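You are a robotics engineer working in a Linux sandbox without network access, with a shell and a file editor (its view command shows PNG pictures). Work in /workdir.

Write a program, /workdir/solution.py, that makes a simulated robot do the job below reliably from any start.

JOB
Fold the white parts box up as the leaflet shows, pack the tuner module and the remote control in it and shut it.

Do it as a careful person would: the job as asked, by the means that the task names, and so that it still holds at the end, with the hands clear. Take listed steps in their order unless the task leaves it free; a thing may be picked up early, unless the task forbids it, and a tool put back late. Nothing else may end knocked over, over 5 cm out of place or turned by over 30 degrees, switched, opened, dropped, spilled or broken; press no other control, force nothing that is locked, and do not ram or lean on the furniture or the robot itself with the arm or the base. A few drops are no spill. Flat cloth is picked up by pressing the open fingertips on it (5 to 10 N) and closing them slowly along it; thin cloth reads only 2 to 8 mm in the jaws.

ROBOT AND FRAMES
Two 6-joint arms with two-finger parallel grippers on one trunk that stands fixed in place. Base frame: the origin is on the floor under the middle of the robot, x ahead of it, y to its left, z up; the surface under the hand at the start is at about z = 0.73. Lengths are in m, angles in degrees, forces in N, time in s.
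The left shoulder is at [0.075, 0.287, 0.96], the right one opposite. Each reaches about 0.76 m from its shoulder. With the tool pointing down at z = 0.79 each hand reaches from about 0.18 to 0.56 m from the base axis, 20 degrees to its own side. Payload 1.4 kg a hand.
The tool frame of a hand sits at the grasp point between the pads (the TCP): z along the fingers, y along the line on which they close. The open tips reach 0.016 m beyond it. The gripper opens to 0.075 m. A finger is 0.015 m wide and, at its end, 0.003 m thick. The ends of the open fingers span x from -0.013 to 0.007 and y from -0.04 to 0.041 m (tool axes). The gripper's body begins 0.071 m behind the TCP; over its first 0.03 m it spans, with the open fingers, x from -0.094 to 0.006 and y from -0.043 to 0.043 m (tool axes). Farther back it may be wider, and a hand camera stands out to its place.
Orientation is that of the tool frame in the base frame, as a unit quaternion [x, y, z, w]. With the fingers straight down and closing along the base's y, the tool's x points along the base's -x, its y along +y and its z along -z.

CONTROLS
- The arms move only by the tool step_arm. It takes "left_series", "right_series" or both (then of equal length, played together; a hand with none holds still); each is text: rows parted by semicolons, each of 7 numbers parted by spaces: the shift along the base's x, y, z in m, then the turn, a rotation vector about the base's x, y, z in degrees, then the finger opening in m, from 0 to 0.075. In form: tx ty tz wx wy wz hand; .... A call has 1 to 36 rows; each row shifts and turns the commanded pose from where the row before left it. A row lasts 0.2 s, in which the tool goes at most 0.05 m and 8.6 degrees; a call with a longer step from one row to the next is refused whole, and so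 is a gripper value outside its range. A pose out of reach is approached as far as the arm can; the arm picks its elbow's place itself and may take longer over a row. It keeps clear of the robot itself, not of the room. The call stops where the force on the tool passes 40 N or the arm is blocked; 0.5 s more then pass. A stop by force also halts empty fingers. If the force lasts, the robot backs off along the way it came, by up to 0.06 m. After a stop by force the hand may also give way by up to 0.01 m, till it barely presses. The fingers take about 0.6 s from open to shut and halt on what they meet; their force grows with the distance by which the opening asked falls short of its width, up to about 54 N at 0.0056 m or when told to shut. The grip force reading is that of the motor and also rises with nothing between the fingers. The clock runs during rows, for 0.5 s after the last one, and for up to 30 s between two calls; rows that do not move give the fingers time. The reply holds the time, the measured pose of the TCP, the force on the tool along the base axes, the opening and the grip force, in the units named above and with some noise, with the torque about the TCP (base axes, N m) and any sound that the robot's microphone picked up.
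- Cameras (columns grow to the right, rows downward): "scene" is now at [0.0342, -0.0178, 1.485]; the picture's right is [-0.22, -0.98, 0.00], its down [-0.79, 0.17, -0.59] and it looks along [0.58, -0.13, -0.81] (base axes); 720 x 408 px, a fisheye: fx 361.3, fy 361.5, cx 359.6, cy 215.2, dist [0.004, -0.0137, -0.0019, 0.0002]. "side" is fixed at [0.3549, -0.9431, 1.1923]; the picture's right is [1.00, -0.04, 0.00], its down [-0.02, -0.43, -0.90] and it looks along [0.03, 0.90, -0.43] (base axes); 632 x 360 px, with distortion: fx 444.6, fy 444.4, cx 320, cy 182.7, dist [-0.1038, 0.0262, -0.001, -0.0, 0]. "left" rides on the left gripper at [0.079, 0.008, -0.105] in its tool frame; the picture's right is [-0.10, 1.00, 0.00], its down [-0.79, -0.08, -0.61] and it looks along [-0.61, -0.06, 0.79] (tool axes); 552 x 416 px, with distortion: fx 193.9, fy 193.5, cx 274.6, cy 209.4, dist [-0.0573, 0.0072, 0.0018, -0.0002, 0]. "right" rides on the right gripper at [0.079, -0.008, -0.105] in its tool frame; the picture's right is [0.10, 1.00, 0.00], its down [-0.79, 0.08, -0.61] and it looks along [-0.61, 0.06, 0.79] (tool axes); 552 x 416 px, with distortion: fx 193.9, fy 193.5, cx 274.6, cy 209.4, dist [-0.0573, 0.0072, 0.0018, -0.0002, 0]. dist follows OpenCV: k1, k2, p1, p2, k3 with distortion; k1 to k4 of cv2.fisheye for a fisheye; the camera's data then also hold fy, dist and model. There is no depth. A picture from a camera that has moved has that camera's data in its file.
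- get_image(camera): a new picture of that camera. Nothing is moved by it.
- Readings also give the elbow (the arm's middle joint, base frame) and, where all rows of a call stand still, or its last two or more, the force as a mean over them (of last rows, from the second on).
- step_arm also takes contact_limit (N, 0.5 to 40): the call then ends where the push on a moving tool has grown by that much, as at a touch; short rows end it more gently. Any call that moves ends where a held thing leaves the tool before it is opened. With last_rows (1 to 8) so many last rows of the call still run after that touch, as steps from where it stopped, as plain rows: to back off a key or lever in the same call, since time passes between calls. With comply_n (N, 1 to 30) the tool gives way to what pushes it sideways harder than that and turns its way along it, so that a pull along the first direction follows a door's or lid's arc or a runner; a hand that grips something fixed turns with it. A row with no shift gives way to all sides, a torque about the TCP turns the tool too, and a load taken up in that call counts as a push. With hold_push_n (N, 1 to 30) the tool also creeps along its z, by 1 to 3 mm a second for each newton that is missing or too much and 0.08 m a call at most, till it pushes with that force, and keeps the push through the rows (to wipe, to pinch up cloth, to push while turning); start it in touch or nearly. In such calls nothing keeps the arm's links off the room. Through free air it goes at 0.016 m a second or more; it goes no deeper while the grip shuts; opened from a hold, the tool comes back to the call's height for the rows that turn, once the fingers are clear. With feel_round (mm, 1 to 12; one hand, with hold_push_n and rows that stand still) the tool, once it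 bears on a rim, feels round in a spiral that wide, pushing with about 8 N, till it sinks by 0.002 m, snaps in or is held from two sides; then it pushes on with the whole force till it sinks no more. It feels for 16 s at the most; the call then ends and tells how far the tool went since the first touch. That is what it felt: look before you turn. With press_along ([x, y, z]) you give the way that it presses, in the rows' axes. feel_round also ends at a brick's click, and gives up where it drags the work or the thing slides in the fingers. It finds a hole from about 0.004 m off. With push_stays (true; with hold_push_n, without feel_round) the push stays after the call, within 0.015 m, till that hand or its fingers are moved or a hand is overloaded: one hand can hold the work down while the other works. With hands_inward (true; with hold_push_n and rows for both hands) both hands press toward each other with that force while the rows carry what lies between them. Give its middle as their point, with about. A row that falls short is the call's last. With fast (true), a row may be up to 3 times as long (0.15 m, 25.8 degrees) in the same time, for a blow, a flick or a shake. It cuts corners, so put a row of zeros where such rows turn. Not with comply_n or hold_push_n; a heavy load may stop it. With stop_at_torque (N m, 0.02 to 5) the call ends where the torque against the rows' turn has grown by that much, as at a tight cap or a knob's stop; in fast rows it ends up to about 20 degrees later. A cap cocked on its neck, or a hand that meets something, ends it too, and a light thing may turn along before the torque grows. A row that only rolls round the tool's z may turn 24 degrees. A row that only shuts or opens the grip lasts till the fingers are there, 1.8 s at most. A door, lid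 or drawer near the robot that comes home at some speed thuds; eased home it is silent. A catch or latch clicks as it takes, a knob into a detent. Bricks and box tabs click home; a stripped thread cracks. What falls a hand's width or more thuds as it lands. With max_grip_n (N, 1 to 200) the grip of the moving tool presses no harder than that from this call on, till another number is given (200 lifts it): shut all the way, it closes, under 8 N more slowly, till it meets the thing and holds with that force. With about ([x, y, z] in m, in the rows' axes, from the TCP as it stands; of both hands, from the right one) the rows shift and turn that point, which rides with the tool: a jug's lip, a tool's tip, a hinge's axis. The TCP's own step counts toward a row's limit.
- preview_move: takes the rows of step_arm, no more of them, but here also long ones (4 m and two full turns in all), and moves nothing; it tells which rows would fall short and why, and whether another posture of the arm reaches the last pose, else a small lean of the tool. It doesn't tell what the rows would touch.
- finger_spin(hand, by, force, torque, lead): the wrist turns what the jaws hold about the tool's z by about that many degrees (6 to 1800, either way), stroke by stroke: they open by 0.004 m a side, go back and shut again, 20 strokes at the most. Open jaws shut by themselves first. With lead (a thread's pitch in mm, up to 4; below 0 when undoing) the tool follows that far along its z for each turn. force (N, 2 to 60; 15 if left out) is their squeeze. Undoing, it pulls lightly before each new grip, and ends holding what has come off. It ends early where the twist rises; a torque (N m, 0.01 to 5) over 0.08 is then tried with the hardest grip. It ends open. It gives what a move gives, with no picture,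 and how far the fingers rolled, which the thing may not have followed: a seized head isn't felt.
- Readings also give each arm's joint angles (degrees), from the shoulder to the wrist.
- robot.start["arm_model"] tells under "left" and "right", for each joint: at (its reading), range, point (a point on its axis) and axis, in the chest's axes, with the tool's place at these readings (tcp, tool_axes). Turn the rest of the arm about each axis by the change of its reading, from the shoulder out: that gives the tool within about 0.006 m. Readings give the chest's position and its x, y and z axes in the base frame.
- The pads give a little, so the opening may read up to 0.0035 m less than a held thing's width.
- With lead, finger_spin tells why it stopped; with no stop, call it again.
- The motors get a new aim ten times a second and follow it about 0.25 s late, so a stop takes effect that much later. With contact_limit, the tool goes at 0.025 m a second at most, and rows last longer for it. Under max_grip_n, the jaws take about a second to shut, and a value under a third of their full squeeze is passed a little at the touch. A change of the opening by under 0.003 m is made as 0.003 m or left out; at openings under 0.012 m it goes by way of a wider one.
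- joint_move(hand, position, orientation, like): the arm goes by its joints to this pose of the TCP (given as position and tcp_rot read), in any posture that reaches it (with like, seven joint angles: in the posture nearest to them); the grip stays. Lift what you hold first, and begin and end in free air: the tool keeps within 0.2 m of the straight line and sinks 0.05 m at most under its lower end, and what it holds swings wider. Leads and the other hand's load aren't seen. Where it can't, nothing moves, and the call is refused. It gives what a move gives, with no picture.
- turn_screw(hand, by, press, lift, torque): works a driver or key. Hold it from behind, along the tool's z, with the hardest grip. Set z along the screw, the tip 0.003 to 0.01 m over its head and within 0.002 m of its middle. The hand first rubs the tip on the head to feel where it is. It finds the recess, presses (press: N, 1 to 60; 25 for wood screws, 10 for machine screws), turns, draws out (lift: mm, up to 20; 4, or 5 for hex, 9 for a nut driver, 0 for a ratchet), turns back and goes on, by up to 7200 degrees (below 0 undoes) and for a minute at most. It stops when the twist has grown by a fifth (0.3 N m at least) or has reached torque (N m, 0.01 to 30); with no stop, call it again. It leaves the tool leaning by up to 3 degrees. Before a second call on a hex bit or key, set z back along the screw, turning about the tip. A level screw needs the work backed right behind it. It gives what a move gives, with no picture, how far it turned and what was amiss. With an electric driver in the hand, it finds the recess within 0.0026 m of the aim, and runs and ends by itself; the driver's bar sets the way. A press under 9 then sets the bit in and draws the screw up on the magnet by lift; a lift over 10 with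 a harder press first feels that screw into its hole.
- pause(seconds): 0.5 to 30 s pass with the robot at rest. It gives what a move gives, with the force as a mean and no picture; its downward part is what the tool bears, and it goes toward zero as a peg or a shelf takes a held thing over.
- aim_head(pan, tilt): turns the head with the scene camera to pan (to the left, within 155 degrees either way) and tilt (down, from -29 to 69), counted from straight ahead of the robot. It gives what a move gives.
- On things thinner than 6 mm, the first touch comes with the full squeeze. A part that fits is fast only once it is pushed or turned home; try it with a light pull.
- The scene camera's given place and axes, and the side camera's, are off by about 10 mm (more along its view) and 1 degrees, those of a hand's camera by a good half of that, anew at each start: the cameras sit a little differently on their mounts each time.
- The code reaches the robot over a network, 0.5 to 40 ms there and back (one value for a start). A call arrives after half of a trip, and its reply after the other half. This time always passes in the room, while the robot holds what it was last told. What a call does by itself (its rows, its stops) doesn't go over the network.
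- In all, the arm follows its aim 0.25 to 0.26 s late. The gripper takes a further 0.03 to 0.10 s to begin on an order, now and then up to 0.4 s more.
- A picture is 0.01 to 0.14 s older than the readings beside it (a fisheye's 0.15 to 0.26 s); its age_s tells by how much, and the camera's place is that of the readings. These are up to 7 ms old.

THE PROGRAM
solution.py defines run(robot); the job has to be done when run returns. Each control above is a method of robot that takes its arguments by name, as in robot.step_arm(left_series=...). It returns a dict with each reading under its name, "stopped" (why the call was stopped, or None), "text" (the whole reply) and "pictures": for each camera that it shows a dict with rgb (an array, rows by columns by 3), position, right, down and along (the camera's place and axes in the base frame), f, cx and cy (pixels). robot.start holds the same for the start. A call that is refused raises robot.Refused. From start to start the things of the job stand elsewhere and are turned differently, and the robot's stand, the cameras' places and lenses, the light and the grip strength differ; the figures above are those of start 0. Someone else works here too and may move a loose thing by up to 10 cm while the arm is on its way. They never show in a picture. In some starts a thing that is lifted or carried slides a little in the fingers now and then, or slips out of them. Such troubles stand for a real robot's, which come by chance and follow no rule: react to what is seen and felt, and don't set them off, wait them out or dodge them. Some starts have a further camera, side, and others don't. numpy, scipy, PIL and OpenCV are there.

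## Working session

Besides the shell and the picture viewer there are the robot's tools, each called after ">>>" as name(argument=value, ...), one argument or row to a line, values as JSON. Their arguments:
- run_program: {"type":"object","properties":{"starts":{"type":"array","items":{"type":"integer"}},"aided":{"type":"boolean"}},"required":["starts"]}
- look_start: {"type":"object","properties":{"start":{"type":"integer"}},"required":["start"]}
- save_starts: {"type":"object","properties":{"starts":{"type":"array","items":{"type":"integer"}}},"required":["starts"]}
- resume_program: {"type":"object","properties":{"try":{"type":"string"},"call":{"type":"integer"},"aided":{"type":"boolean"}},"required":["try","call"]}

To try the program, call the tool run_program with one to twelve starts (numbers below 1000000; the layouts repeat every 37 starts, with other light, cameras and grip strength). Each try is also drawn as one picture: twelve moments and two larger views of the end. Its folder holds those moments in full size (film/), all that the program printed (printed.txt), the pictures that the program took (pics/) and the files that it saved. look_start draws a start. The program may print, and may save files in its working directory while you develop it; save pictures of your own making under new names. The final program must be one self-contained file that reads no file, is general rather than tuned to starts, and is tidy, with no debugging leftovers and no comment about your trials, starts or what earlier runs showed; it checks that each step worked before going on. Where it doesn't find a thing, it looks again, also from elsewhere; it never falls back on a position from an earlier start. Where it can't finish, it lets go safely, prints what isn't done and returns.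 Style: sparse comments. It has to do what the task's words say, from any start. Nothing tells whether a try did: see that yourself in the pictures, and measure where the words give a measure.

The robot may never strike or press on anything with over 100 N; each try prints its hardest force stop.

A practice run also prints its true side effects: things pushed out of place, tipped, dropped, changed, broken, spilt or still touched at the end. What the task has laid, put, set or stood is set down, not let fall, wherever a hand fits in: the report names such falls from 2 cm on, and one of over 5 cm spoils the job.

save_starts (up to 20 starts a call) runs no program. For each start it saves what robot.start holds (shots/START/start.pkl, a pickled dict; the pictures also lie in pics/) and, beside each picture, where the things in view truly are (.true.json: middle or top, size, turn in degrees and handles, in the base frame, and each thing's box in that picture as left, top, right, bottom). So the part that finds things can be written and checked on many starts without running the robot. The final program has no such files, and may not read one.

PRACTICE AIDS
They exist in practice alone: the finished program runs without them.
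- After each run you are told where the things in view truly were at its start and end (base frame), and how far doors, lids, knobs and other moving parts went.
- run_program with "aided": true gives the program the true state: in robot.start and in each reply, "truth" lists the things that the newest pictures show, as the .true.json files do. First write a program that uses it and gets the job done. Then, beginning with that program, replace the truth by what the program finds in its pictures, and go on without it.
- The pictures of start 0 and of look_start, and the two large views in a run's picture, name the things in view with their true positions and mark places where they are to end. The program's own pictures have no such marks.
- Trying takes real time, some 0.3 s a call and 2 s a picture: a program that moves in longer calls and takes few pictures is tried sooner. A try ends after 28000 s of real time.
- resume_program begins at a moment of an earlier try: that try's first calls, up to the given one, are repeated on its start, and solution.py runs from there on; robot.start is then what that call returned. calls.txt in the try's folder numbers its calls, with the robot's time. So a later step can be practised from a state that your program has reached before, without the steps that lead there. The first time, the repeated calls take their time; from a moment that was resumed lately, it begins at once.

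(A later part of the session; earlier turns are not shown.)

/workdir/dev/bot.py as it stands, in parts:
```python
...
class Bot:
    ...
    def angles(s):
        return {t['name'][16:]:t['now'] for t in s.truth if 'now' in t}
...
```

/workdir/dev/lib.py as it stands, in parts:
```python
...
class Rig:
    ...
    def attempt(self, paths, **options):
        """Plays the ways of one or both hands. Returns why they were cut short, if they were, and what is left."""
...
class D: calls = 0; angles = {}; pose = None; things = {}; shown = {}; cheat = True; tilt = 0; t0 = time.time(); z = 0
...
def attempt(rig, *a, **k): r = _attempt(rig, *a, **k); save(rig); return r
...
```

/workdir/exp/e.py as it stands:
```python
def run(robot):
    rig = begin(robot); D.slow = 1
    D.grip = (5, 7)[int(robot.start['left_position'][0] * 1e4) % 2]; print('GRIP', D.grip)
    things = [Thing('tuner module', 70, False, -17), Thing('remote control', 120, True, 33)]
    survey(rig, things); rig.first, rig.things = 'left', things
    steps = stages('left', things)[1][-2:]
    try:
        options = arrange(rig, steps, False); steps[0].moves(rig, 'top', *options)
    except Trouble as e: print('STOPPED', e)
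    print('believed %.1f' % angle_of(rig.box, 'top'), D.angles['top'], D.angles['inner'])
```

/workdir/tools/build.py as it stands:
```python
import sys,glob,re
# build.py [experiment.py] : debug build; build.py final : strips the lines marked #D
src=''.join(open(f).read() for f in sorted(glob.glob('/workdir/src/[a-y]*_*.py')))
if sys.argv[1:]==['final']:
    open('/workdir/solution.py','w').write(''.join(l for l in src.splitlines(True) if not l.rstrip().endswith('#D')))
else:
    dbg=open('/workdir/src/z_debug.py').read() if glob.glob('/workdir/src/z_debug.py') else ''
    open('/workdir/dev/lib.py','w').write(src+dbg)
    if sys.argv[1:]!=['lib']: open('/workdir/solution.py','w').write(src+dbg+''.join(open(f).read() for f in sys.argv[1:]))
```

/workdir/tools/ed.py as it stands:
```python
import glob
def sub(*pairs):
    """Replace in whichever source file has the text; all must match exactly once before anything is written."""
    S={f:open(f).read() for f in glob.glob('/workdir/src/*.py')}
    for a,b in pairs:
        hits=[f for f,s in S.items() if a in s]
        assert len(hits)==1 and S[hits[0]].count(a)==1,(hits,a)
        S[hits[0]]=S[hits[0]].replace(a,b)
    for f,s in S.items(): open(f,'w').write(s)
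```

>>> run_program(
  starts=[183,220,77,89,185,200,216,199],
  aided=true,
)

```text
start 183: the program ran to its end; ended at 143 s after 65 calls; force stops 0; side effects: none; picture: runs/086_start183/film.png
truly, at the start (base frame, m): white parts box middle [0.495, -0.036, 0.731], turned 12.0 degrees; tuner module middle [0.559, 0.385, 0.738], turned 132.0 degrees; white parts box inside top [0.495, -0.034, 0.733], turned 12.0 degrees; remote control middle [0.509, -0.469, 0.738], turned -153.0 degrees; white parts box left front ear middle [0.393, -0.158, 0.731], turned to -0.0 degrees (shut 90.0, open 0.0); white parts box left lid wing middle [0.341, 0.135, 0.731], turned to 0.0 degrees (shut 90.0, open 0.0); white parts box inner wall middle [0.53, -0.197, 0.731], turned to -0.0 degrees (shut 90.0, open 0.0); white parts box wall top middle [0.523, -0.166, 0.731], turned to -0.0 degrees (shut 90.0, open 0.0); white parts box left back ear middle [0.352, 0.033, 0.731], turned to 0.0 degrees (shut 90.0, open 0.0); white parts box front wall middle [0.516, -0.135, 0.731], turned to -0.0 degrees (shut 90.0, open 0.0); white parts box left side middle [0.372, -0.063, 0.731], turned to 0.0 degrees (shut 90.0, open 0.0); white parts box lid middle [0.453, 0.156, 0.731], turned to -0.0 degrees (shut 90.0, open 0.0); white parts box back wall middle [0.474, 0.062, 0.731], turned to -0.0 degrees (shut 90.0, open 0.0); white parts box lid flap middle [0.434, 0.245, 0.731], turned to -0.0 degrees (shut 90.0, open 0.0); white parts box right front ear middle [0.638, -0.105, 0.731], turned to -0.0 degrees (shut 90.0, open 0.0); white parts box right lid wing middle [0.564, 0.183, 0.731], turned to 0.0 degrees (shut 90.0, open 0.0)
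truly, at the end (base frame, m): white parts box middle [0.495, -0.042, 0.732], turned 12.0 degrees; tuner module middle [0.559, 0.385, 0.738], turned 132.0 degrees; white parts box inside top [0.495, -0.041, 0.733], turned 12.0 degrees; remote control middle [0.509, -0.469, 0.738], turned -153.0 degrees; white parts box inner wall middle [0.529, -0.204, 0.734], turned to -0.9 degrees (shut 90.0, open 0.0); white parts box wall top middle [0.522, -0.173, 0.732], turned to 5.6 degrees (shut 90.0, open 0.0); white parts box front wall middle [0.516, -0.141, 0.732], turned to -0.0 degrees (shut 90.0, open 0.0); white parts box left front ear middle [0.392, -0.164, 0.732], turned to 0.0 degrees (shut 90.0, open 0.0); white parts box right front ear middle [0.638, -0.112, 0.732], turned to 0.0 degrees (shut 90.0, open 0.0); white parts box left side middle [0.372, -0.068, 0.732], turned to 0.0 degrees (shut 90.0, open 0.0); white parts box right side middle [0.618, -0.017, 0.732], turned to -0.0 degrees (shut 90.0, open 0.0); white parts box lid flap middle [0.436, 0.239, 0.731], turned to -0.0 degrees (shut 90.0, open 0.0); white parts box back wall middle [0.474, 0.056, 0.731], turned to 0.0 degrees (shut 90.0, open 0.0); white parts box left back ear middle [0.352, 0.027, 0.732], turned to 0.0 degrees (shut 90.0, open 0.0); white parts box left lid wing middle [0.343, 0.13, 0.732], turned to 0.0 degrees (shut 90.0, open 0.0); white parts box right back ear middle [0.598, 0.079, 0.732], turned to 0.0 degrees (shut 90.0, open 0.0)
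truly, parts that move: white parts box left front ear turns from 90 (shut) to 0 (open) degrees: -0 at the start, -0 to -0 on the way, 0 at the end; white parts box left lid wing turns from 90 (shut) to 0 (open) degrees: 0 at the start, 0 to 0 on the way, 0 at the end; white parts box inner wall turns from 90 (shut) to 0 (open) degrees: -0 at the start, -1.4 to 15 on the way, -0.9 at the end; white parts box wall top turns from 90 (shut) to 0 (open) degrees: -0 at the start, -0 to 18.5 on the way, 5.6 at the end; white parts box left back ear turns from 90 (shut) to 0 (open) degrees: 0 at the start, 0 to 0 on the way, 0 at the end; white parts box front wall turns from 90 (shut) to 0 (open) degrees: -0 at the start, -0.2 to -0 on the way, -0 at the end; white parts box left side turns from 90 (shut) to 0 (open) degrees: 0 at the start, 0 to 0 on the way, 0 at the end; white parts box lid turns from 90 (shut) to 0 (open) degrees: -0 at the start, -0 to -0 on the way, -0 at the end

start 220: the program ran to its end; ended at 93 s after 43 calls; force stops 0; side effects: none; picture: runs/086_start220/film.png
truly, at the start (base frame, m): white parts box middle [0.495, -0.036, 0.731], turned 12.0 degrees; tuner module middle [0.559, 0.385, 0.738], turned 132.0 degrees; white parts box inside top [0.495, -0.034, 0.733], turned 12.0 degrees; remote control middle [0.509, -0.469, 0.738], turned -153.0 degrees; white parts box left lid wing middle [0.341, 0.135, 0.731], turned to 0.0 degrees (shut 90.0, open 0.0); white parts box lid middle [0.453, 0.156, 0.731], turned to -0.0 degrees (shut 90.0, open 0.0); white parts box lid flap middle [0.434, 0.245, 0.731], turned to -0.0 degrees (shut 90.0, open 0.0); white parts box left back ear middle [0.352, 0.033,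 0.731], turned to 0.0 degrees (shut 90.0, open 0.0); white parts box back wall middle [0.474, 0.062, 0.731], turned to -0.0 degrees (shut 90.0, open 0.0); white parts box right lid wing middle [0.564, 0.183, 0.731], turned to 0.0 degrees (shut 90.0, open 0.0); green magnet ring middle [0.388, -0.586, 0.745], turned -78.0 degrees; white parts box left side middle [0.372, -0.063, 0.731], turned to 0.0 degrees (shut 90.0, open 0.0); white parts box right back ear middle [0.597, 0.086, 0.731], turned to 0.0 degrees (shut 90.0, open 0.0); blue magnet ring middle [0.388, -0.652, 0.745], turned -78.0 degrees; spacer ring middle [0.488, -0.585, 0.745], turned -90.0 degrees; white parts box right side middle [0.618, -0.009, 0.731], turned to -0.0 degrees (shut 90.0, open 0.0)
truly, at the end (base frame, m): white parts box middle [0.495, -0.042, 0.732], turned 12.0 degrees; tuner module middle [0.559, 0.385, 0.738], turned 132.0 degrees; white parts box inside top [0.495, -0.04, 0.733], turned 12.0 degrees; remote control middle [0.509, -0.469, 0.738], turned -153.0 degrees; white parts box inner wall middle [0.53, -0.203, 0.732], turned to -0.0 degrees (shut 90.0, open 0.0); white parts box wall top middle [0.523, -0.172, 0.732], turned to 0.9 degrees (shut 90.0, open 0.0); white parts box front wall middle [0.516, -0.141, 0.732], turned to -0.0 degrees (shut 90.0, open 0.0); white parts box left front ear middle [0.393, -0.164, 0.732], turned to 0.0 degrees (shut 90.0, open 0.0); white parts box right front ear middle [0.638, -0.111, 0.732], turned to 0.1 degrees (shut 90.0, open 0.0); white parts box left side middle [0.372, -0.068, 0.732], turned to 0.0 degrees (shut 90.0, open 0.0); white parts box right side middle [0.618, -0.015, 0.732], turned to 0.0 degrees (shut 90.0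, open 0.0); white parts box lid flap middle [0.434, 0.239, 0.731], turned to -0.0 degrees (shut 90.0, open 0.0); white parts box back wall middle [0.474, 0.057, 0.732], turned to 0.0 degrees (shut 90.0, open 0.0); white parts box left back ear middle [0.352, 0.027, 0.732], turned to -0.0 degrees (shut 90.0, open 0.0); white parts box left lid wing middle [0.342, 0.129, 0.732], turned to 0.0 degrees (shut 90.0, open 0.0); white parts box right back ear middle [0.597, 0.08, 0.732], turned to -0.0 degrees (shut 90.0, open 0.0)
truly, parts that move: white parts box left lid wing turns from 90 (shut) to 0 (open) degrees: 0 at the start, 0 to 0 on the way, 0 at the end; white parts box lid turns from 90 (shut) to 0 (open) degrees: -0 at the start, -0 to -0 on the way, -0 at the end; white parts box lid flap turns from 90 (shut) to 0 (open) degrees: -0 at the start, -0 to -0 on the way, -0 at the end; white parts box left back ear turns from 90 (shut) to 0 (open) degrees: 0 at the start, 0 to 0 on the way, -0 at the end; white parts box back wall turns from 90 (shut) to 0 (open) degrees: -0 at the start, -0 to -0 on the way, 0 at the end; white parts box right lid wing turns from 90 (shut) to 0 (open) degrees: 0 at the start, 0 to 0 on the way, 0 at the end; white parts box left side turns from 90 (shut) to 0 (open) degrees: 0 at the start, 0 to 0 on the way, 0 at the end; white parts box right back ear turns from 90 (shut) to 0 (open) degrees: 0 at the start, 0 to 0 on the way, -0 at the end

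start 77: the program ran to its end; ended at 131 s after 64 calls; force stops 0; side effects: none; picture: runs/086_start77/film.png
truly, at the start (base frame, m): white parts box middle [0.401, 0.124, 0.731], turned 177.0 degrees; tuner module middle [0.42, 0.398, 0.738], turned 146.0 degrees; white parts box inside top [0.401, 0.122, 0.733], turned 177.0 degrees; remote control middle [0.313, -0.347, 0.738], turned 104.0 degrees; spacer ring middle [0.388, -0.485, 0.745], turned -90.0 degrees; green magnet ring middle [0.288, -0.486, 0.745], turned -78.0 degrees; red magnet ring middle [0.383, -0.55, 0.745], turned -105.0 degrees; blue magnet ring middle [0.288, -0.552, 0.745], turned -78.0 degrees; ring board middle [0.338, -0.585, 0.737], turned -90.0 degrees; green magnet ring middle [0.383, -0.618, 0.745], turned -105.0 degrees; magnet carrier middle [0.528, -0.5, 0.751], turned -90.0 degrees; spacer ring middle [0.293, -0.619, 0.745], turned -90.0 degrees; yoke clamp middle [0.528, -0.58, 0.734], turned -90.0 degrees; blue magnet ring middle [0.383, -0.684, 0.745], turned -105.0 degrees; red magnet ring middle [0.288, -0.686, 0.745], turned -78.0 degrees; deflection yoke middle [0.523, -0.67, 0.753], turned -55.0 degrees
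truly, at the end (base frame, m): white parts box middle [0.402, 0.124, 0.732], turned 177.0 degrees; tuner module middle [0.42, 0.398, 0.738], turned 146.0 degrees; white parts box inside top [0.402, 0.122, 0.733], turned 177.0 degrees; remote control middle [0.313, -0.347, 0.738], turned 104.0 degrees; white parts box inner wall middle [0.411, 0.288, 0.738], turned to 4.1 degrees (shut 90.0, open 0.0); white parts box wall top middle [0.41, 0.257, 0.732], turned to 7.2 degrees (shut 90.0, open 0.0); white parts box front wall middle [0.408, 0.225, 0.732], turned to -0.0 degrees (shut 90.0, open 0.0); white parts box right front ear middle [0.282, 0.229, 0.732], turned to 0.2 degrees (shut 90.0, open 0.0); white parts box left front ear middle [0.533, 0.215, 0.732], turned to 0.2 degrees (shut 90.0, open 0.0); white parts box right side middle [0.277, 0.131, 0.732], turned to 0.0 degrees (shut 90.0, open 0.0); white parts box left side middle [0.528, 0.117, 0.732], turned to 0.0 degrees (shut 90.0, open 0.0); green magnet ring middle [0.288, -0.486, 0.745], turned -78.0 degrees; spacer ring middle [0.388, -0.485, 0.745], turned -90.0 degrees; white parts box back wall middle [0.396, 0.024, 0.732], turned to 0.0 degrees (shut 90.0, open 0.0); white parts box lid flap middle [0.386, -0.163, 0.731], turned to 0.0 degrees (shut 90.0, open 0.0); blue magnet ring middle [0.288, -0.552, 0.745], turned -78.0 degrees
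truly, parts that move: white parts box right front ear turns from 90 (shut) to 0 (open) degrees: -0 at the start, -0 to 0.2 on the way, 0.2 at the end; white parts box inner wall turns from 90 (shut) to 0 (open) degrees: -0 at the start, -0 to 17.4 on the way, 4.1 at the end; white parts box wall top turns from 90 (shut) to 0 (open) degrees: -0 at the start, -0 to 22.3 on the way, 7.2 at the end; white parts box front wall turns from 90 (shut) to 0 (open) degrees: -0 at the start, -0.2 to -0 on the way, -0 at the end; white parts box lid flap turns from 90 (shut) to 0 (open) degrees: -0 at the start, -0 to -0 on the way, 0 at the end; white parts box right side turns from 90 (shut) to 0 (open) degrees: -0 at the start, -0 to -0 on the way, 0 at the end; white parts box right lid wing turns from 90 (shut) to 0 (open) degrees: 0 at the start, 0 to 0 on the way, 0 at the end; white parts box left front ear turns from 90 (shut) to 0 (open) degrees: -0 at the start, -0 to 0.2 on the way, 0.2 at the end

start 89: the program ran to its end; ended at 93 s after 43 calls; force stops 0; side effects: none; picture: runs/086_start89/film.png
truly, at the start (base frame, m): white parts box middle [0.521, 0.059, 0.731], turned 168.0 degrees; tuner module middle [0.584, 0.329, 0.738], turned 64.0 degrees; white parts box inside top [0.521, 0.058, 0.733], turned 168.0 degrees; remote control middle [0.553, -0.365, 0.738], turned 137.0 degrees; white parts box right lid wing middle [0.369, -0.113, 0.731], turned to 0.0 degrees (shut 90.0, open 0.0); white parts box right back ear middle [0.378, -0.011, 0.731], turned to 0.0 degrees (shut 90.0, open 0.0); white parts box lid middle [0.481, -0.133, 0.731], turned to -0.0 degrees (shut 90.0, open 0.0); white parts box lid flap middle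 [0.462, -0.222, 0.731], turned to -0.0 degrees (shut 90.0, open 0.0); white parts box back wall middle [0.501, -0.039, 0.731], turned to -0.0 degrees (shut 90.0, open 0.0); white parts box right side middle [0.398, 0.085, 0.731], turned to -0.0 degrees (shut 90.0, open 0.0); white parts box right front ear middle [0.419, 0.181, 0.731], turned to -0.0 degrees (shut 90.0, open 0.0); white parts box left lid wing middle [0.592, -0.159, 0.731], turned to 0.0 degrees (shut 90.0, open 0.0); white parts box left back ear middle [0.624, -0.062, 0.731], turned to 0.0 degrees (shut 90.0, open 0.0); white parts box front wall middle [0.542, 0.158, 0.731], turned to -0.0 degrees (shut 90.0, open 0.0); white parts box wall top middle [0.549, 0.19, 0.731], turned to -0.0 degrees (shut 90.0, open 0.0); white parts box inner wall middle [0.555, 0.221, 0.731], turned to -0.0 degrees (shut 90.0, open 0.0)
truly, at the end (base frame, m): white parts box middle [0.522, 0.064, 0.732], turned 168.0 degrees; tuner module middle [0.584, 0.329, 0.738], turned 64.0 degrees; white parts box inside top [0.522, 0.062, 0.733], turned 168.0 degrees; remote control middle [0.553, -0.365, 0.738], turned 137.0 degrees; white parts box inner wall middle [0.556, 0.225, 0.732], turned to -0.0 degrees (shut 90.0, open 0.0); white parts box wall top middle [0.55, 0.194, 0.732], turned to 0.8 degrees (shut 90.0, open 0.0); white parts box front wall middle [0.543, 0.162, 0.732], turned to -0.0 degrees (shut 90.0, open 0.0); white parts box left front ear middle [0.665, 0.134, 0.732], turned to 0.0 degrees (shut 90.0, open 0.0); white parts box right front ear middle [0.419, 0.185, 0.732], turned to 0.0 degrees (shut 90.0, open 0.0); white parts box left side middle [0.646, 0.038, 0.732], turned to 0.0 degrees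 (shut 90.0, open 0.0); white parts box right side middle [0.399, 0.089, 0.732], turned to 0.0 degrees (shut 90.0, open 0.0); white parts box back wall middle [0.502, -0.035, 0.731], turned to 0.0 degrees (shut 90.0, open 0.0); leaflet middle [0.796, 0.045, 0.863], turned -100.0 degrees; green magnet ring middle [0.388, -0.536, 0.745], turned -78.0 degrees; white parts box lid flap middle [0.464, -0.218, 0.732], turned to 0.0 degrees (shut 90.0, open 0.0); white parts box left back ear middle [0.626, -0.058, 0.732], turned to 0.0 degrees (shut 90.0, open 0.0)
truly, parts that move: white parts box right lid wing turns from 90 (shut) to 0 (open) degrees: 0 at the start, 0 to 0 on the way, 0 at the end; white parts box right back ear turns from 90 (shut) to 0 (open) degrees: 0 at the start, 0 to 0 on the way, 0 at the end; white parts box lid turns from 90 (shut) to 0 (open) degrees: -0 at the start, -0 to -0 on the way, -0 at the end; white parts box lid flap turns from 90 (shut) to 0 (open) degrees: -0 at the start, -0 to -0 on the way, 0 at the end; white parts box back wall turns from 90 (shut) to 0 (open) degrees: -0 at the start, -0 to -0 on the way, 0 at the end; white parts box right side turns from 90 (shut) to 0 (open) degrees: -0 at the start, -0 to -0 on the way, 0 at the end; white parts box right front ear turns from 90 (shut) to 0 (open) degrees: -0 at the start, -0 to -0 on the way, 0 at the end; white parts box left lid wing turns from 90 (shut) to 0 (open) degrees: 0 at the start, 0 to 0 on the way, 0 at the end

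start 185: the program ran to its end; ended at 93 s after 43 calls; force stops 0; side effects: none; picture: runs/086_start185/film.png
truly, at the start (base frame, m): white parts box middle [0.469, -0.008, 0.731], turned 152.0 degrees; tuner module middle [0.459, 0.279, 0.738], turned -118.0 degrees; white parts box inside top [0.468, -0.009, 0.733], turned 152.0 degrees; remote control middle [0.363, -0.421, 0.738], turned -89.0 degrees; white parts box right front ear middle [0.403, 0.137, 0.731], turned to -0.0 degrees (shut 90.0, open 0.0); white parts box right side middle [0.357, 0.05, 0.731], turned to -0.0 degrees (shut 90.0, open 0.0); white parts box front wall middle [0.515, 0.082, 0.731], turned to -0.0 degrees (shut 90.0, open 0.0); white parts box wall top middle [0.53, 0.11, 0.731], turned to -0.0 degrees (shut 90.0, open 0.0); white parts box inner wall middle [0.545, 0.139, 0.731], turned to -0.0 degrees (shut 90.0, open 0.0); white parts box right lid wing middle [0.275, -0.132, 0.731], turned to 0.0 degrees (shut 90.0, open 0.0); white parts box right back ear middle [0.312, -0.036, 0.731], turned to 0.0 degrees (shut 90.0, open 0.0); white parts box lid middle [0.378, -0.182, 0.731], turned to 0.0 degrees (shut 90.0, open 0.0); white parts box lid flap middle [0.336, -0.262, 0.731], turned to -0.0 degrees (shut 90.0, open 0.0); white parts box back wall middle [0.422, -0.097, 0.731], turned to -0.0 degrees (shut 90.0, open 0.0); white parts box left lid wing middle [0.477, -0.237, 0.731], turned to 0.0 degrees (shut 90.0, open 0.0); white parts box left front ear middle [0.625, 0.021, 0.731], turned to -0.0 degrees (shut 90.0, open 0.0)
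truly, at the end (base frame, m): white parts box middle [0.47, -0.004, 0.732], turned 153.0 degrees; tuner module middle [0.459, 0.279, 0.738], turned -118.0 degrees; white parts box inside top [0.469, -0.006, 0.733], turned 153.0 degrees; remote control middle [0.363, -0.421, 0.738], turned -89.0 degrees; white parts box inner wall middle [0.546, 0.142, 0.733], turned to 1.2 degrees (shut 90.0, open 0.0); white parts box wall top middle [0.531, 0.114, 0.732], turned to 1.3 degrees (shut 90.0, open 0.0); white parts box front wall middle [0.517, 0.085, 0.732], turned to -0.0 degrees (shut 90.0, open 0.0); white parts box left front ear middle [0.627, 0.025, 0.732], turned to 0.0 degrees (shut 90.0, open 0.0); white parts box right front ear middle [0.404, 0.14, 0.732], turned to 0.1 degrees (shut 90.0, open 0.0); white parts box left side middle [0.582, -0.062, 0.732], turned to 0.0 degrees (shut 90.0, open 0.0); white parts box right side middle [0.359, 0.054, 0.732], turned to 0.0 degrees (shut 90.0, open 0.0); white parts box lid flap middle [0.338, -0.259, 0.732], turned to 0.0 degrees (shut 90.0, open 0.0); white parts box lid middle [0.38, -0.178, 0.732], turned to 0.0 degrees (shut 90.0, open 0.0); white parts box back wall middle [0.424, -0.094, 0.732], turned to 0.0 degrees (shut 90.0, open 0.0); white parts box left lid wing middle [0.479, -0.234, 0.732], turned to 0.0 degrees (shut 90.0, open 0.0); white parts box right lid wing middle [0.277, -0.129, 0.732], turned to 0.0 degrees (shut 90.0, open 0.0)
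truly, parts that move: white parts box right front ear turns from 90 (shut) to 0 (open) degrees: -0 at the start, -0 to 0.1 on the way, 0.1 at the end; white parts box right side turns from 90 (shut) to 0 (open) degrees: -0 at the start, -0 to -0 on the way, 0 at the end; white parts box front wall turns from 90 (shut) to 0 (open) degrees: -0 at the start, -0.1 to -0 on the way, -0 at the end; white parts box wall top turns from 90 (shut) to 0 (open) degrees: -0 at the start, -0 to 1.7 on the way, 1.3 at the end; white parts box inner wall turns from 90 (shut) to 0 (open) degrees: -0 at the start, -0 to 1.2 on the way, 1.2 at the end; white parts box right lid wing turns from 90 (shut) to 0 (open) degrees: 0 at the start, 0 to 0 on the way, 0 at the end; white parts box right back ear turns from 90 (shut) to 0 (open) degrees: 0 at the start, 0 to 0 on the way, 0 at the end; white parts box lid turns from 90 (shut) to 0 (open) degrees: 0 at the start, 0 to 0 on the way, 0 at the end

start 200: the program ran to its end; ended at 95 s after 43 calls; force stops 0; side effects: none; picture: runs/086_start200/film.png
truly, at the start (base frame, m): white parts box middle [0.521, 0.059, 0.731], turned 168.0 degrees; tuner module middle [0.584, 0.329, 0.738], turned 64.0 degrees; white parts box inside top [0.521, 0.057, 0.733], turned 168.0 degrees; remote control middle [0.553, -0.365, 0.738], turned 137.0 degrees; white parts box right side middle [0.398, 0.085, 0.731], turned to -0.0 degrees (shut 90.0, open 0.0); white parts box right front ear middle [0.419, 0.18, 0.731], turned to -0.0 degrees (shut 90.0, open 0.0); white parts box right back ear middle [0.378, -0.011, 0.731], turned to 0.0 degrees (shut 90.0, open 0.0); white parts box right lid wing middle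 [0.369, -0.113, 0.731], turned to 0.0 degrees (shut 90.0, open 0.0); white parts box front wall middle [0.542, 0.158, 0.731], turned to -0.0 degrees (shut 90.0, open 0.0); white parts box wall top middle [0.549, 0.189, 0.731], turned to -0.0 degrees (shut 90.0, open 0.0); white parts box inner wall middle [0.555, 0.221, 0.731], turned to -0.0 degrees (shut 90.0, open 0.0); white parts box back wall middle [0.501, -0.04, 0.731], turned to -0.0 degrees (shut 90.0, open 0.0); white parts box lid flap middle [0.462, -0.222, 0.731], turned to -0.0 degrees (shut 90.0, open 0.0); white parts box lid middle [0.481, -0.133, 0.731], turned to -0.0 degrees (shut 90.0, open 0.0); white parts box left side middle [0.644, 0.033, 0.731], turned to 0.0 degrees (shut 90.0, open 0.0); white parts box left front ear middle [0.664, 0.129, 0.731], turned to -0.0 degrees (shut 90.0, open 0.0)
truly, at the end (base frame, m): white parts box middle [0.522, 0.063, 0.732], turned 168.0 degrees; tuner module middle [0.584, 0.329, 0.738], turned 64.0 degrees; white parts box inside top [0.522, 0.061, 0.733], turned 168.0 degrees; remote control middle [0.553, -0.365, 0.738], turned 137.0 degrees; white parts box inner wall middle [0.556, 0.225, 0.732], turned to -0.0 degrees (shut 90.0, open 0.0); white parts box wall top middle [0.549, 0.193, 0.732], turned to 0.9 degrees (shut 90.0, open 0.0); white parts box front wall middle [0.543, 0.162, 0.732], turned to -0.0 degrees (shut 90.0, open 0.0); white parts box left front ear middle [0.665, 0.133, 0.732], turned to 0.0 degrees (shut 90.0, open 0.0); white parts box right front ear middle [0.419, 0.184, 0.732], turned to 0.1 degrees (shut 90.0, open 0.0); white parts box left side middle [0.645, 0.037, 0.732], turned to 0.0 degrees (shut 90.0,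 open 0.0); white parts box right side middle [0.399, 0.089, 0.732], turned to 0.0 degrees (shut 90.0, open 0.0); white parts box back wall middle [0.502, -0.036, 0.732], turned to -0.0 degrees (shut 90.0, open 0.0); green magnet ring middle [0.388, -0.536, 0.745], turned -78.0 degrees; leaflet middle [0.796, 0.045, 0.863], turned -100.0 degrees; white parts box lid flap middle [0.464, -0.218, 0.731], turned to 0.0 degrees (shut 90.0, open 0.0); white parts box left back ear middle [0.625, -0.058, 0.732], turned to 0.0 degrees (shut 90.0, open 0.0)
truly, parts that move: white parts box right side turns from 90 (shut) to 0 (open) degrees: -0 at the start, -0 to -0 on the way, 0 at the end; white parts box right front ear turns from 90 (shut) to 0 (open) degrees: -0 at the start, -0 to 0.1 on the way, 0.1 at the end; white parts box right back ear turns from 90 (shut) to 0 (open) degrees: 0 at the start, 0 to 0 on the way, 0 at the end; white parts box right lid wing turns from 90 (shut) to 0 (open) degrees: 0 at the start, 0 to 0 on the way, 0 at the end; white parts box front wall turns from 90 (shut) to 0 (open) degrees: -0 at the start, -0.1 to -0 on the way, -0 at the end; white parts box wall top turns from 90 (shut) to 0 (open) degrees: -0 at the start, -0 to 0.9 on the way, 0.9 at the end; white parts box inner wall turns from 90 (shut) to 0 (open) degrees: -0 at the start, -0 to -0 on the way, -0 at the end; white parts box back wall turns from 90 (shut) to 0 (open) degrees: -0 at the start, -0 to -0 on the way, -0 at the end

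start 216: the program ran to its end; ended at 180 s after 86 calls; force stops 0; side effects: none; picture: runs/086_start216/film.png
truly, at the start (base frame, m): white parts box middle [0.36, 0.183, 0.731], turned -3.0 degrees; tuner module middle [0.36, 0.568, 0.738], turned 130.0 degrees; white parts box inside top [0.36, 0.185, 0.733], turned -3.0 degrees; remote control middle [0.3, -0.132, 0.738], turned 57.0 degrees; white parts box left front ear middle [0.229, 0.093, 0.731], turned to -0.0 degrees (shut 90.0, open 0.0); white parts box wall top middle [0.352, 0.051, 0.731], turned to -0.0 degrees (shut 90.0, open 0.0); white parts box inner wall middle [0.35, 0.019, 0.731], turned to -0.0 degrees (shut 90.0, open 0.0); white parts box front wall middle [0.354, 0.083, 0.731], turned to -0.0 degrees (shut 90.0, open 0.0); white parts box left side middle [0.235, 0.191, 0.731], turned to 0.0 degrees (shut 90.0, open 0.0); white parts box left lid wing middle [0.259, 0.389, 0.731], turned to 0.0 degrees (shut 90.0, open 0.0); white parts box right front ear middle [0.48, 0.079, 0.731], turned to -0.0 degrees (shut 90.0, open 0.0); white parts box lid flap middle [0.377, 0.47, 0.731], turned to -0.0 degrees (shut 90.0, open 0.0); white parts box left back ear middle [0.241, 0.288, 0.731], turned to 0.0 degrees (shut 90.0, open 0.0); white parts box right side middle [0.486, 0.176, 0.731], turned to -0.0 degrees (shut 90.0, open 0.0); white parts box back wall middle [0.366, 0.284, 0.731], turned to -0.0 degrees (shut 90.0, open 0.0); white parts box lid middle [0.372, 0.379, 0.731], turned to -0.0 degrees (shut 90.0, open 0.0)
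truly, at the end (base frame, m): white parts box middle [0.361, 0.184, 0.732], turned -3.0 degrees; tuner module middle [0.36, 0.568, 0.738], turned 130.0 degrees; white parts box inside top [0.361, 0.186, 0.733], turned -3.0 degrees; remote control middle [0.3, -0.132, 0.738], turned 57.0 degrees; white parts box inner wall middle [0.352, 0.02, 0.737], turned to -1.0 degrees (shut 90.0, open 0.0); white parts box wall top middle [0.354, 0.052, 0.732], turned to 10.0 degrees (shut 90.0, open 0.0); white parts box front wall middle [0.356, 0.084, 0.732], turned to -0.0 degrees (shut 90.0, open 0.0); white parts box left front ear middle [0.23, 0.094, 0.732], turned to 0.5 degrees (shut 90.0, open 0.0); white parts box right front ear middle [0.481, 0.08, 0.732], turned to 0.2 degrees (shut 90.0, open 0.0); green magnet ring middle [0.288, -0.386, 0.745], turned -78.0 degrees; spacer ring middle [0.388, -0.385, 0.745], turned -90.0 degrees; white parts box left side middle [0.236, 0.191, 0.732], turned to 0.1 degrees (shut 90.0, open 0.0); blue magnet ring middle [0.288, -0.452, 0.745], turned -78.0 degrees; white parts box right side middle [0.487, 0.177, 0.732], turned to 0.0 degrees (shut 90.0, open 0.0); red magnet ring middle [0.383, -0.45, 0.745], turned -105.0 degrees; ring board middle [0.338, -0.485, 0.737], turned -90.0 degrees
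truly, parts that move: white parts box left front ear turns from 90 (shut) to 0 (open) degrees: -0 at the start, -0 to 0.5 on the way, 0.5 at the end; white parts box wall top turns from 90 (shut) to 0 (open) degrees: -0 at the start, -0 to 24.9 on the way, 10 at the end; white parts box inner wall turns from 90 (shut) to 0 (open) degrees: -0 at the start, -1.6 to 15 on the way, -1 at the end; white parts box front wall turns from 90 (shut) to 0 (open) degrees: -0 at the start, -0.2 to -0 on the way, -0 at the end; white parts box left side turns from 90 (shut) to 0 (open) degrees: 0 at the start, 0 to 0.1 on the way, 0.1 at the end; white parts box left lid wing turns from 90 (shut) to 0 (open) degrees: 0 at the start, 0 to 0 on the way, 0 at the end; white parts box right front ear turns from 90 (shut) to 0 (open) degrees: -0 at the start, -0 to 0.2 on the way, 0.2 at the end; white parts box lid flap turns from 90 (shut) to 0 (open) degrees: -0 at the start, -0 to -0 on the way, -0 at the end

start 199: the program ran to its end; ended at 146 s after 74 calls; force stops 0; side effects: none; picture: runs/086_start199/film.png
truly, at the start (base frame, m): white parts box middle [0.457, -0.013, 0.731], turned -8.0 degrees; tuner module middle [0.299, 0.371, 0.738], turned -108.0 degrees; white parts box inside top [0.457, -0.011, 0.733], turned -8.0 degrees; remote control middle [0.402, -0.348, 0.738], turned -22.0 degrees; white parts box left front ear middle [0.32, -0.093, 0.731], turned to -0.0 degrees (shut 90.0, open 0.0); white parts box left back ear middle [0.346, 0.101, 0.731], turned to 0.0 degrees (shut 90.0, open 0.0); white parts box left lid wing middle [0.371, 0.2, 0.731], turned to 0.0 degrees (shut 90.0, open 0.0); white parts box left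 side middle [0.333, 0.004, 0.731], turned to 0.0 degrees (shut 90.0, open 0.0); white parts box front wall middle [0.444, -0.113, 0.731], turned to -0.0 degrees (shut 90.0, open 0.0); white parts box wall top middle [0.439, -0.145, 0.731], turned to -0.0 degrees (shut 90.0, open 0.0); white parts box inner wall middle [0.435, -0.176, 0.731], turned to -0.0 degrees (shut 90.0, open 0.0); white parts box back wall middle [0.47, 0.087, 0.731], turned to -0.0 degrees (shut 90.0, open 0.0); white parts box lid middle [0.483, 0.182, 0.731], turned to -0.0 degrees (shut 90.0, open 0.0); white parts box lid flap middle [0.495, 0.272, 0.731], turned to -0.0 degrees (shut 90.0, open 0.0); white parts box right front ear middle [0.568, -0.126, 0.731], turned to -0.0 degrees (shut 90.0, open 0.0); white parts box right side middle [0.582, -0.03, 0.731], turned to -0.0 degrees (shut 90.0, open 0.0)
truly, at the end (base frame, m): white parts box middle [0.455, -0.013, 0.732], turned -8.0 degrees; tuner module middle [0.299, 0.371, 0.738], turned -108.0 degrees; white parts box inside top [0.456, -0.012, 0.733], turned -8.0 degrees; remote control middle [0.402, -0.348, 0.738], turned -22.0 degrees; white parts box inner wall middle [0.432, -0.176, 0.737], turned to -1.0 degrees (shut 90.0, open 0.0); white parts box wall top middle [0.437, -0.145, 0.732], turned to 10.5 degrees (shut 90.0, open 0.0); white parts box front wall middle [0.441, -0.113, 0.732], turned to -0.0 degrees (shut 90.0, open 0.0); white parts box left front ear middle [0.318, -0.093, 0.732], turned to 0.1 degrees (shut 90.0, open 0.0); white parts box right front ear middle [0.566, -0.127, 0.732], turned to 0.2 degrees (shut 90.0, open 0.0); white parts box left side middle [0.331, 0.004, 0.732], turned to 0.0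 degrees (shut 90.0, open 0.0); white parts box right side middle [0.58, -0.031, 0.732], turned to 0.1 degrees (shut 90.0, open 0.0); white parts box left lid wing middle [0.37, 0.2, 0.732], turned to 0.0 degrees (shut 90.0, open 0.0); white parts box back wall middle [0.469, 0.086, 0.732], turned to -0.0 degrees (shut 90.0, open 0.0); white parts box lid flap middle [0.495, 0.271, 0.732], turned to 0.0 degrees (shut 90.0, open 0.0); white parts box left back ear middle [0.345, 0.101, 0.732], turned to 0.0 degrees (shut 90.0, open 0.0); white parts box right back ear middle [0.593, 0.066, 0.732], turned to 0.0 degrees (shut 90.0, open 0.0)
truly, parts that move: white parts box left front ear turns from 90 (shut) to 0 (open) degrees: -0 at the start, -0 to 0.1 on the way, 0.1 at the end; white parts box left back ear turns from 90 (shut) to 0 (open) degrees: 0 at the start, 0 to 0 on the way, 0 at the end; white parts box left lid wing turns from 90 (shut) to 0 (open) degrees: 0 at the start, 0 to 0 on the way, 0 at the end; white parts box left side turns from 90 (shut) to 0 (open) degrees: 0 at the start, 0 to 0 on the way, 0 at the end; white parts box front wall turns from 90 (shut) to 0 (open) degrees: -0 at the start, -0.2 to -0 on the way, -0 at the end; white parts box wall top turns from 90 (shut) to 0 (open) degrees: -0 at the start, -0 to 25.7 on the way, 10.5 at the end; white parts box inner wall turns from 90 (shut) to 0 (open) degrees: -0 at the start, -1.6 to 15 on the way, -1 at the end; white parts box back wall turns from 90 (shut) to 0 (open) degrees: -0 at the start, -0.1 to -0 on the way, -0 at the end
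```

```bash
cd /workdir; for f in runs/086*/log.txt; do echo $f; grep -E "GRIP|==|peak|pinch|believed|STOP|>>" $f | cut -c1-170; done
```

```text
runs/086_start183/log.txt
GRIP 7
7 == bend the top of the front wall (right, -15, -1, 0) 1.10 at 478 -43 12 |
   peak 0.7 0.0 g 59.3 0.1
19 pinch from -0 inset 6 top 30 end 66 wait 12.0 | r tip -19 -126 71 err -4 -2 -4 F -0 -1 5 g 74.9 |
   peak 18.4 15.0 g 63.1 4.8
30 pinch from 1 inset 6 top 31 end 66 wait 12.0 | r tip -14 -126 73 err 1 -2 -2 F 0 -0 1 g 74.9 | top 5
   peak 5.3 -1.4 g 58.9 0.1
41 pinch from 4 inset 6 top 35 end 65 wait 12.0 | r tip -15 -125 72 err -0 -1 -3 F -0 -0 3 g 74.9 | | box moved 0 -3 0 tilt 0
   peak 5.5 -0.9 g 59.3 0.1
52 pinch from 4 inset 6 top 35 end 65 wait 11.8 | r tip -16 -124 71 err -1 0 -4 F -0 -1 4 g 74.9 |
   peak 5.6 -0.9 g 58.1 0.0
63 pinch from 5 inset 6 top 35 end 65 wait 10.5 | r tip -16 -126 73 err -1 -2 -2 F 0 -0 3 g 74.9 | | box moved 0 -3 0 tilt 0
STOPPED the top bends no further
believed 5.3 5.6 -0.9
runs/086_start185/log.txt
GRIP 5
7 == bend the top of the front wall (left, 0, 1, 12) 1.17 at 464 -10 152 |
   peak 1.7 1.2 g 57.5 0.1
19 pinch from -0 inset 6 top 30 end 66 wait 12.0 | l tip 3 -123 70 err 3 1 -5 F 1 -1 5 g 75.0 |
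   peak 1.3 1.2 g 58.9 0.1
30 pinch from 2 inset 6 top 32 end 66 wait 12.0 | l tip 3 -124 71 err 3 -0 -4 F 0 -1 4 g 74.8 | | box moved 1 3 1 tilt 0
   peak 1.3 1.2 g 58.7 0.1
41 pinch from 2 inset 6 top 32 end 66 wait 12.0 | l tip 2 -124 70 err 2 -0 -5 F -0 -0 2 g 74.8 |
STOPPED the top bends no further
believed 1.7 1.3 1.2
runs/086_start199/log.txt
GRIP 7
7 == bend the top of the front wall (right, 0, -1, 0) 1.20 at 461 -17 352 |
   peak 13.8 13.4 g 65.10000000000001 7.8
19 pinch from -0 inset 6 top 30 end 66 wait 12.0 | r tip 0 -124 72 err 0 -0 -3 F 0 -1 3 g 74.9 | top 6 inner -2
   peak 17.0 9.7 g 65.5 7.9
30 pinch from 4 inset 6 top 34 end 65 wait 12.0 | r tip -0 -125 74 err -0 -1 -1 F 0 -1 3 g 74.9 |
   peak 7.2 -0.8 g 57.3 0.1
41 pinch from 6 inset 6 top 36 end 65 wait 9.1 | r tip -1 -124 73 err -1 0 -2 F 0 -1 4 g 74.9 | top 7 | box moved -1 -3 0 tilt 0
   peak 21.2 11.0 g 64.69999999999999 6.2
52 pinch from 7 inset 6 top 37 end 65 wait 7.8 | r tip -1 -124 74 err -1 -0 -1 F 0 -1 4 g 74.9 | top 9
   peak 25.7 11.4 g 62.4 4.3
62 pinch from 9 inset 6 top 39 end 65 wait 4.3 | r tip 0 -124 73 err 0 -0 -2 F 0 -1 3 g 74.9 |
   peak 23.8 10.1 g 61.6 7.0
72 pinch from 9 inset 6 top 40 end 65 wait 3.8 | r tip -0 -123 72 err -0 0 -3 F 0 -1 3 g 74.5 | | box moved -1 3 0 tilt 0
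believed 10.7 10.5 -1.0
runs/086_start200/log.txt
GRIP 5
7 == bend the top of the front wall (left, 0, 1, 12) 1.13 at 517 53 168 |
   peak 0.7 0.0 g 58.2 0.1
19 pinch from 0 inset 6 top 30 end 66 wait 12.0 | l tip 2 -124 70 err 2 -0 -5 F 0 -1 5 g 75.0 |
   peak 0.8 -0.0 g 57.4 0.0
30 pinch from 1 inset 6 top 31 end 66 wait 12.0 | l tip 1 -124 73 err 1 0 -2 F 0 -1 3 g 75.0 | | box moved 1 3 0 tilt 0
   peak 0.8 -0.0 g 58.0 0.2
41 pinch from 1 inset 6 top 32 end 66 wait 12.0 | l tip 2 -125 73 err 2 -1 -2 F 0 -1 4 g 75.0 |
STOPPED the top bends no further
believed 1.0 0.9 -0.0
runs/086_start216/log.txt
GRIP 5
7 == bend the top of the front wall (left, 0, -1, 0) 1.20 at 361 182 356 |
   peak 0.6 -0.3 g 57.8 0.2
19 pinch from 0 inset 6 top 30 end 66 wait 12.0 | l tip -0 -124 73 err -0 0 -2 F 0 -0 3 g 74.8 |
   peak 1.2 0.7 g 58.1 0.0
30 pinch from 0 inset 6 top 31 end 66 wait 12.0 | l tip -0 -123 73 err -0 1 -2 F 0 -1 5 g 75.1 |
   peak 16.5 15.0 g 62.9 4.9
41 pinch from 2 inset 6 top 32 end 66 wait 12.0 | l tip 0 -124 73 err 0 0 -2 F 0 -0 3 g 74.8 | top 4 inner -2
   peak 19.7 12.8 g 61.800000000000004 3.9
52 pinch from 3 inset 6 top 33 end 66 wait 12.0 | l tip 1 -123 73 err 1 1 -2 F 0 -0 4 g 74.8 | top 6
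   peak 7.3 0.5 g 55.599999999999994 0.1
63 pinch from 5 inset 6 top 36 end 65 wait 10.3 | l tip 1 -122 72 err 1 2 -3 F 0 -1 4 g 74.8 | top 7 inner 0
   peak 24.9 13.7 g 62.4 3.6
73 pinch from 8 inset 6 top 39 end 65 wait 5.0 | l tip 1 -123 73 err 1 1 -2 F 0 -1 4 g 75.1 | inner -1
   peak 22.4 9.8 g 63.2 6.3
84 pinch from 8 inset 6 top 38 end 65 wait 5.6 | l tip -0 -123 74 err -0 1 -1 F 0 -0 3 g 74.8 | top 10
believed 10.5 10.0 -1.0
runs/086_start220/log.txt
GRIP 5
7 == bend the top of the front wall (right, -15, -1, 0) 0.98 at 484 -45 11 |
   peak 0.6 -0.0 g 56.0 0.1
19 pinch from -0 inset 6 top 30 end 66 wait 12.0 | r tip -15 -125 71 err 0 -1 -4 F 0 -0 2 g 74.5 |
   peak 0.8 -0.0 g 58.1 0.0
30 pinch from 0 inset 6 top 31 end 66 wait 12.0 | r tip -17 -125 71 err -2 -1 -4 F -0 -1 5 g 75.1 | | box moved 0 -4 0 tilt 0
   peak 0.8 -0.0 g 59.2 0.0
41 pinch from 1 inset 6 top 31 end 66 wait 12.0 | r tip -16 -126 73 err -1 -2 -2 F 0 -0 2 g 75.1 |
STOPPED the top bends no further
believed 0.6 0.9 -0.0
runs/086_start77/log.txt
GRIP 7
7 == bend the top of the front wall (left, 0, 1, 0) 1.20 at 407 117 176 |
   peak 0.8 0.0 g 59.1 0.1
19 pinch from 0 inset 6 top 30 end 66 wait 12.0 | l tip -0 -125 73 err -0 -1 -2 F -1 -0 3 g 74.9 |
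   peak 1.1 0.0 g 58.1 0.0
30 pinch from 0 inset 6 top 31 end 66 wait 12.0 | l tip -0 -124 74 err -0 0 -1 F -1 -0 3 g 74.9 | | box moved 1 3 0 tilt 0
   peak 13.2 13.0 g 64.69999999999999 5.8
41 pinch from 1 inset 6 top 31 end 66 wait 12.0 | l tip 1 -124 74 err 1 0 -1 F -1 -1 5 g 74.9 | inner 2 top 5
   peak 15.1 12.5 g 65.0 9.2
52 pinch from 7 inset 6 top 37 end 65 wait 7.7 | l tip -0 -124 74 err -0 0 -1 F -1 -1 4 g 74.9 |
   peak 22.3 17.4 g 61.400000000000006 4.7
62 pinch from 9 inset 6 top 39 end 65 wait 4.7 | l tip 1 -124 74 err 1 -0 -1 F -1 -1 4 g 74.9 | inner 4 top 7 | box moved 0 -3 0 tilt 0
believed 12.0 7.2 4.1
runs/086_start89/log.txt
GRIP 5
7 == bend the top of the front wall (left, 0, 1, 12) 1.12 at 518 53 168 |
   peak 0.7 -0.0 g 58.1 0.1
19 pinch from 0 inset 6 top 30 end 66 wait 12.0 | l tip 1 -126 71 err 1 -2 -4 F 0 -0 3 g 74.9 |
   peak 0.8 -0.0 g 58.7 0.1
30 pinch from 1 inset 6 top 31 end 66 wait 12.0 | l tip 1 -126 73 err 1 -2 -2 F 0 -0 3 g 74.9 | | box moved 1 3 0 tilt 0
   peak 0.8 -0.0 g 57.1 0.0
41 pinch from 1 inset 6 top 31 end 66 wait 12.0 | l tip 2 -125 71 err 2 -1 -4 F -0 -0 2 g 74.9 |
STOPPED the top bends no further
believed 1.0 0.8 -0.0
```

```bash
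cd /workdir; cat > /tmp/p42.py <<'E'
from ed import sub
sub(
("""    if name == 'top' and getattr(D, 'slow', 0):  #D
""", """    if name == 'top' and getattr(D, 'slow', 0):  #D
        for k in range(3): rig.attempt({hand: rows[:1] * 2}); print('   bite', D.angles['top'], D.angles['inner'], 'g %.1f' % rig.arms[hand].width, rig.reply[hand + '_grip_force'])  #D
        rows = rows[4 if grip > 8 else 6:]  #D
"""))
E
PYTHONPATH=tools python /tmp/p42.py
sed -i 's/D.grip = (5, 7)\[.*\]; print/D.grip = 7 if abs(robot.start["left_position"][0] * 1e4) % 2 < 1 else 9; print/' exp/e.py
python tools/build.py exp/e.py
```

```text
(no output)
```

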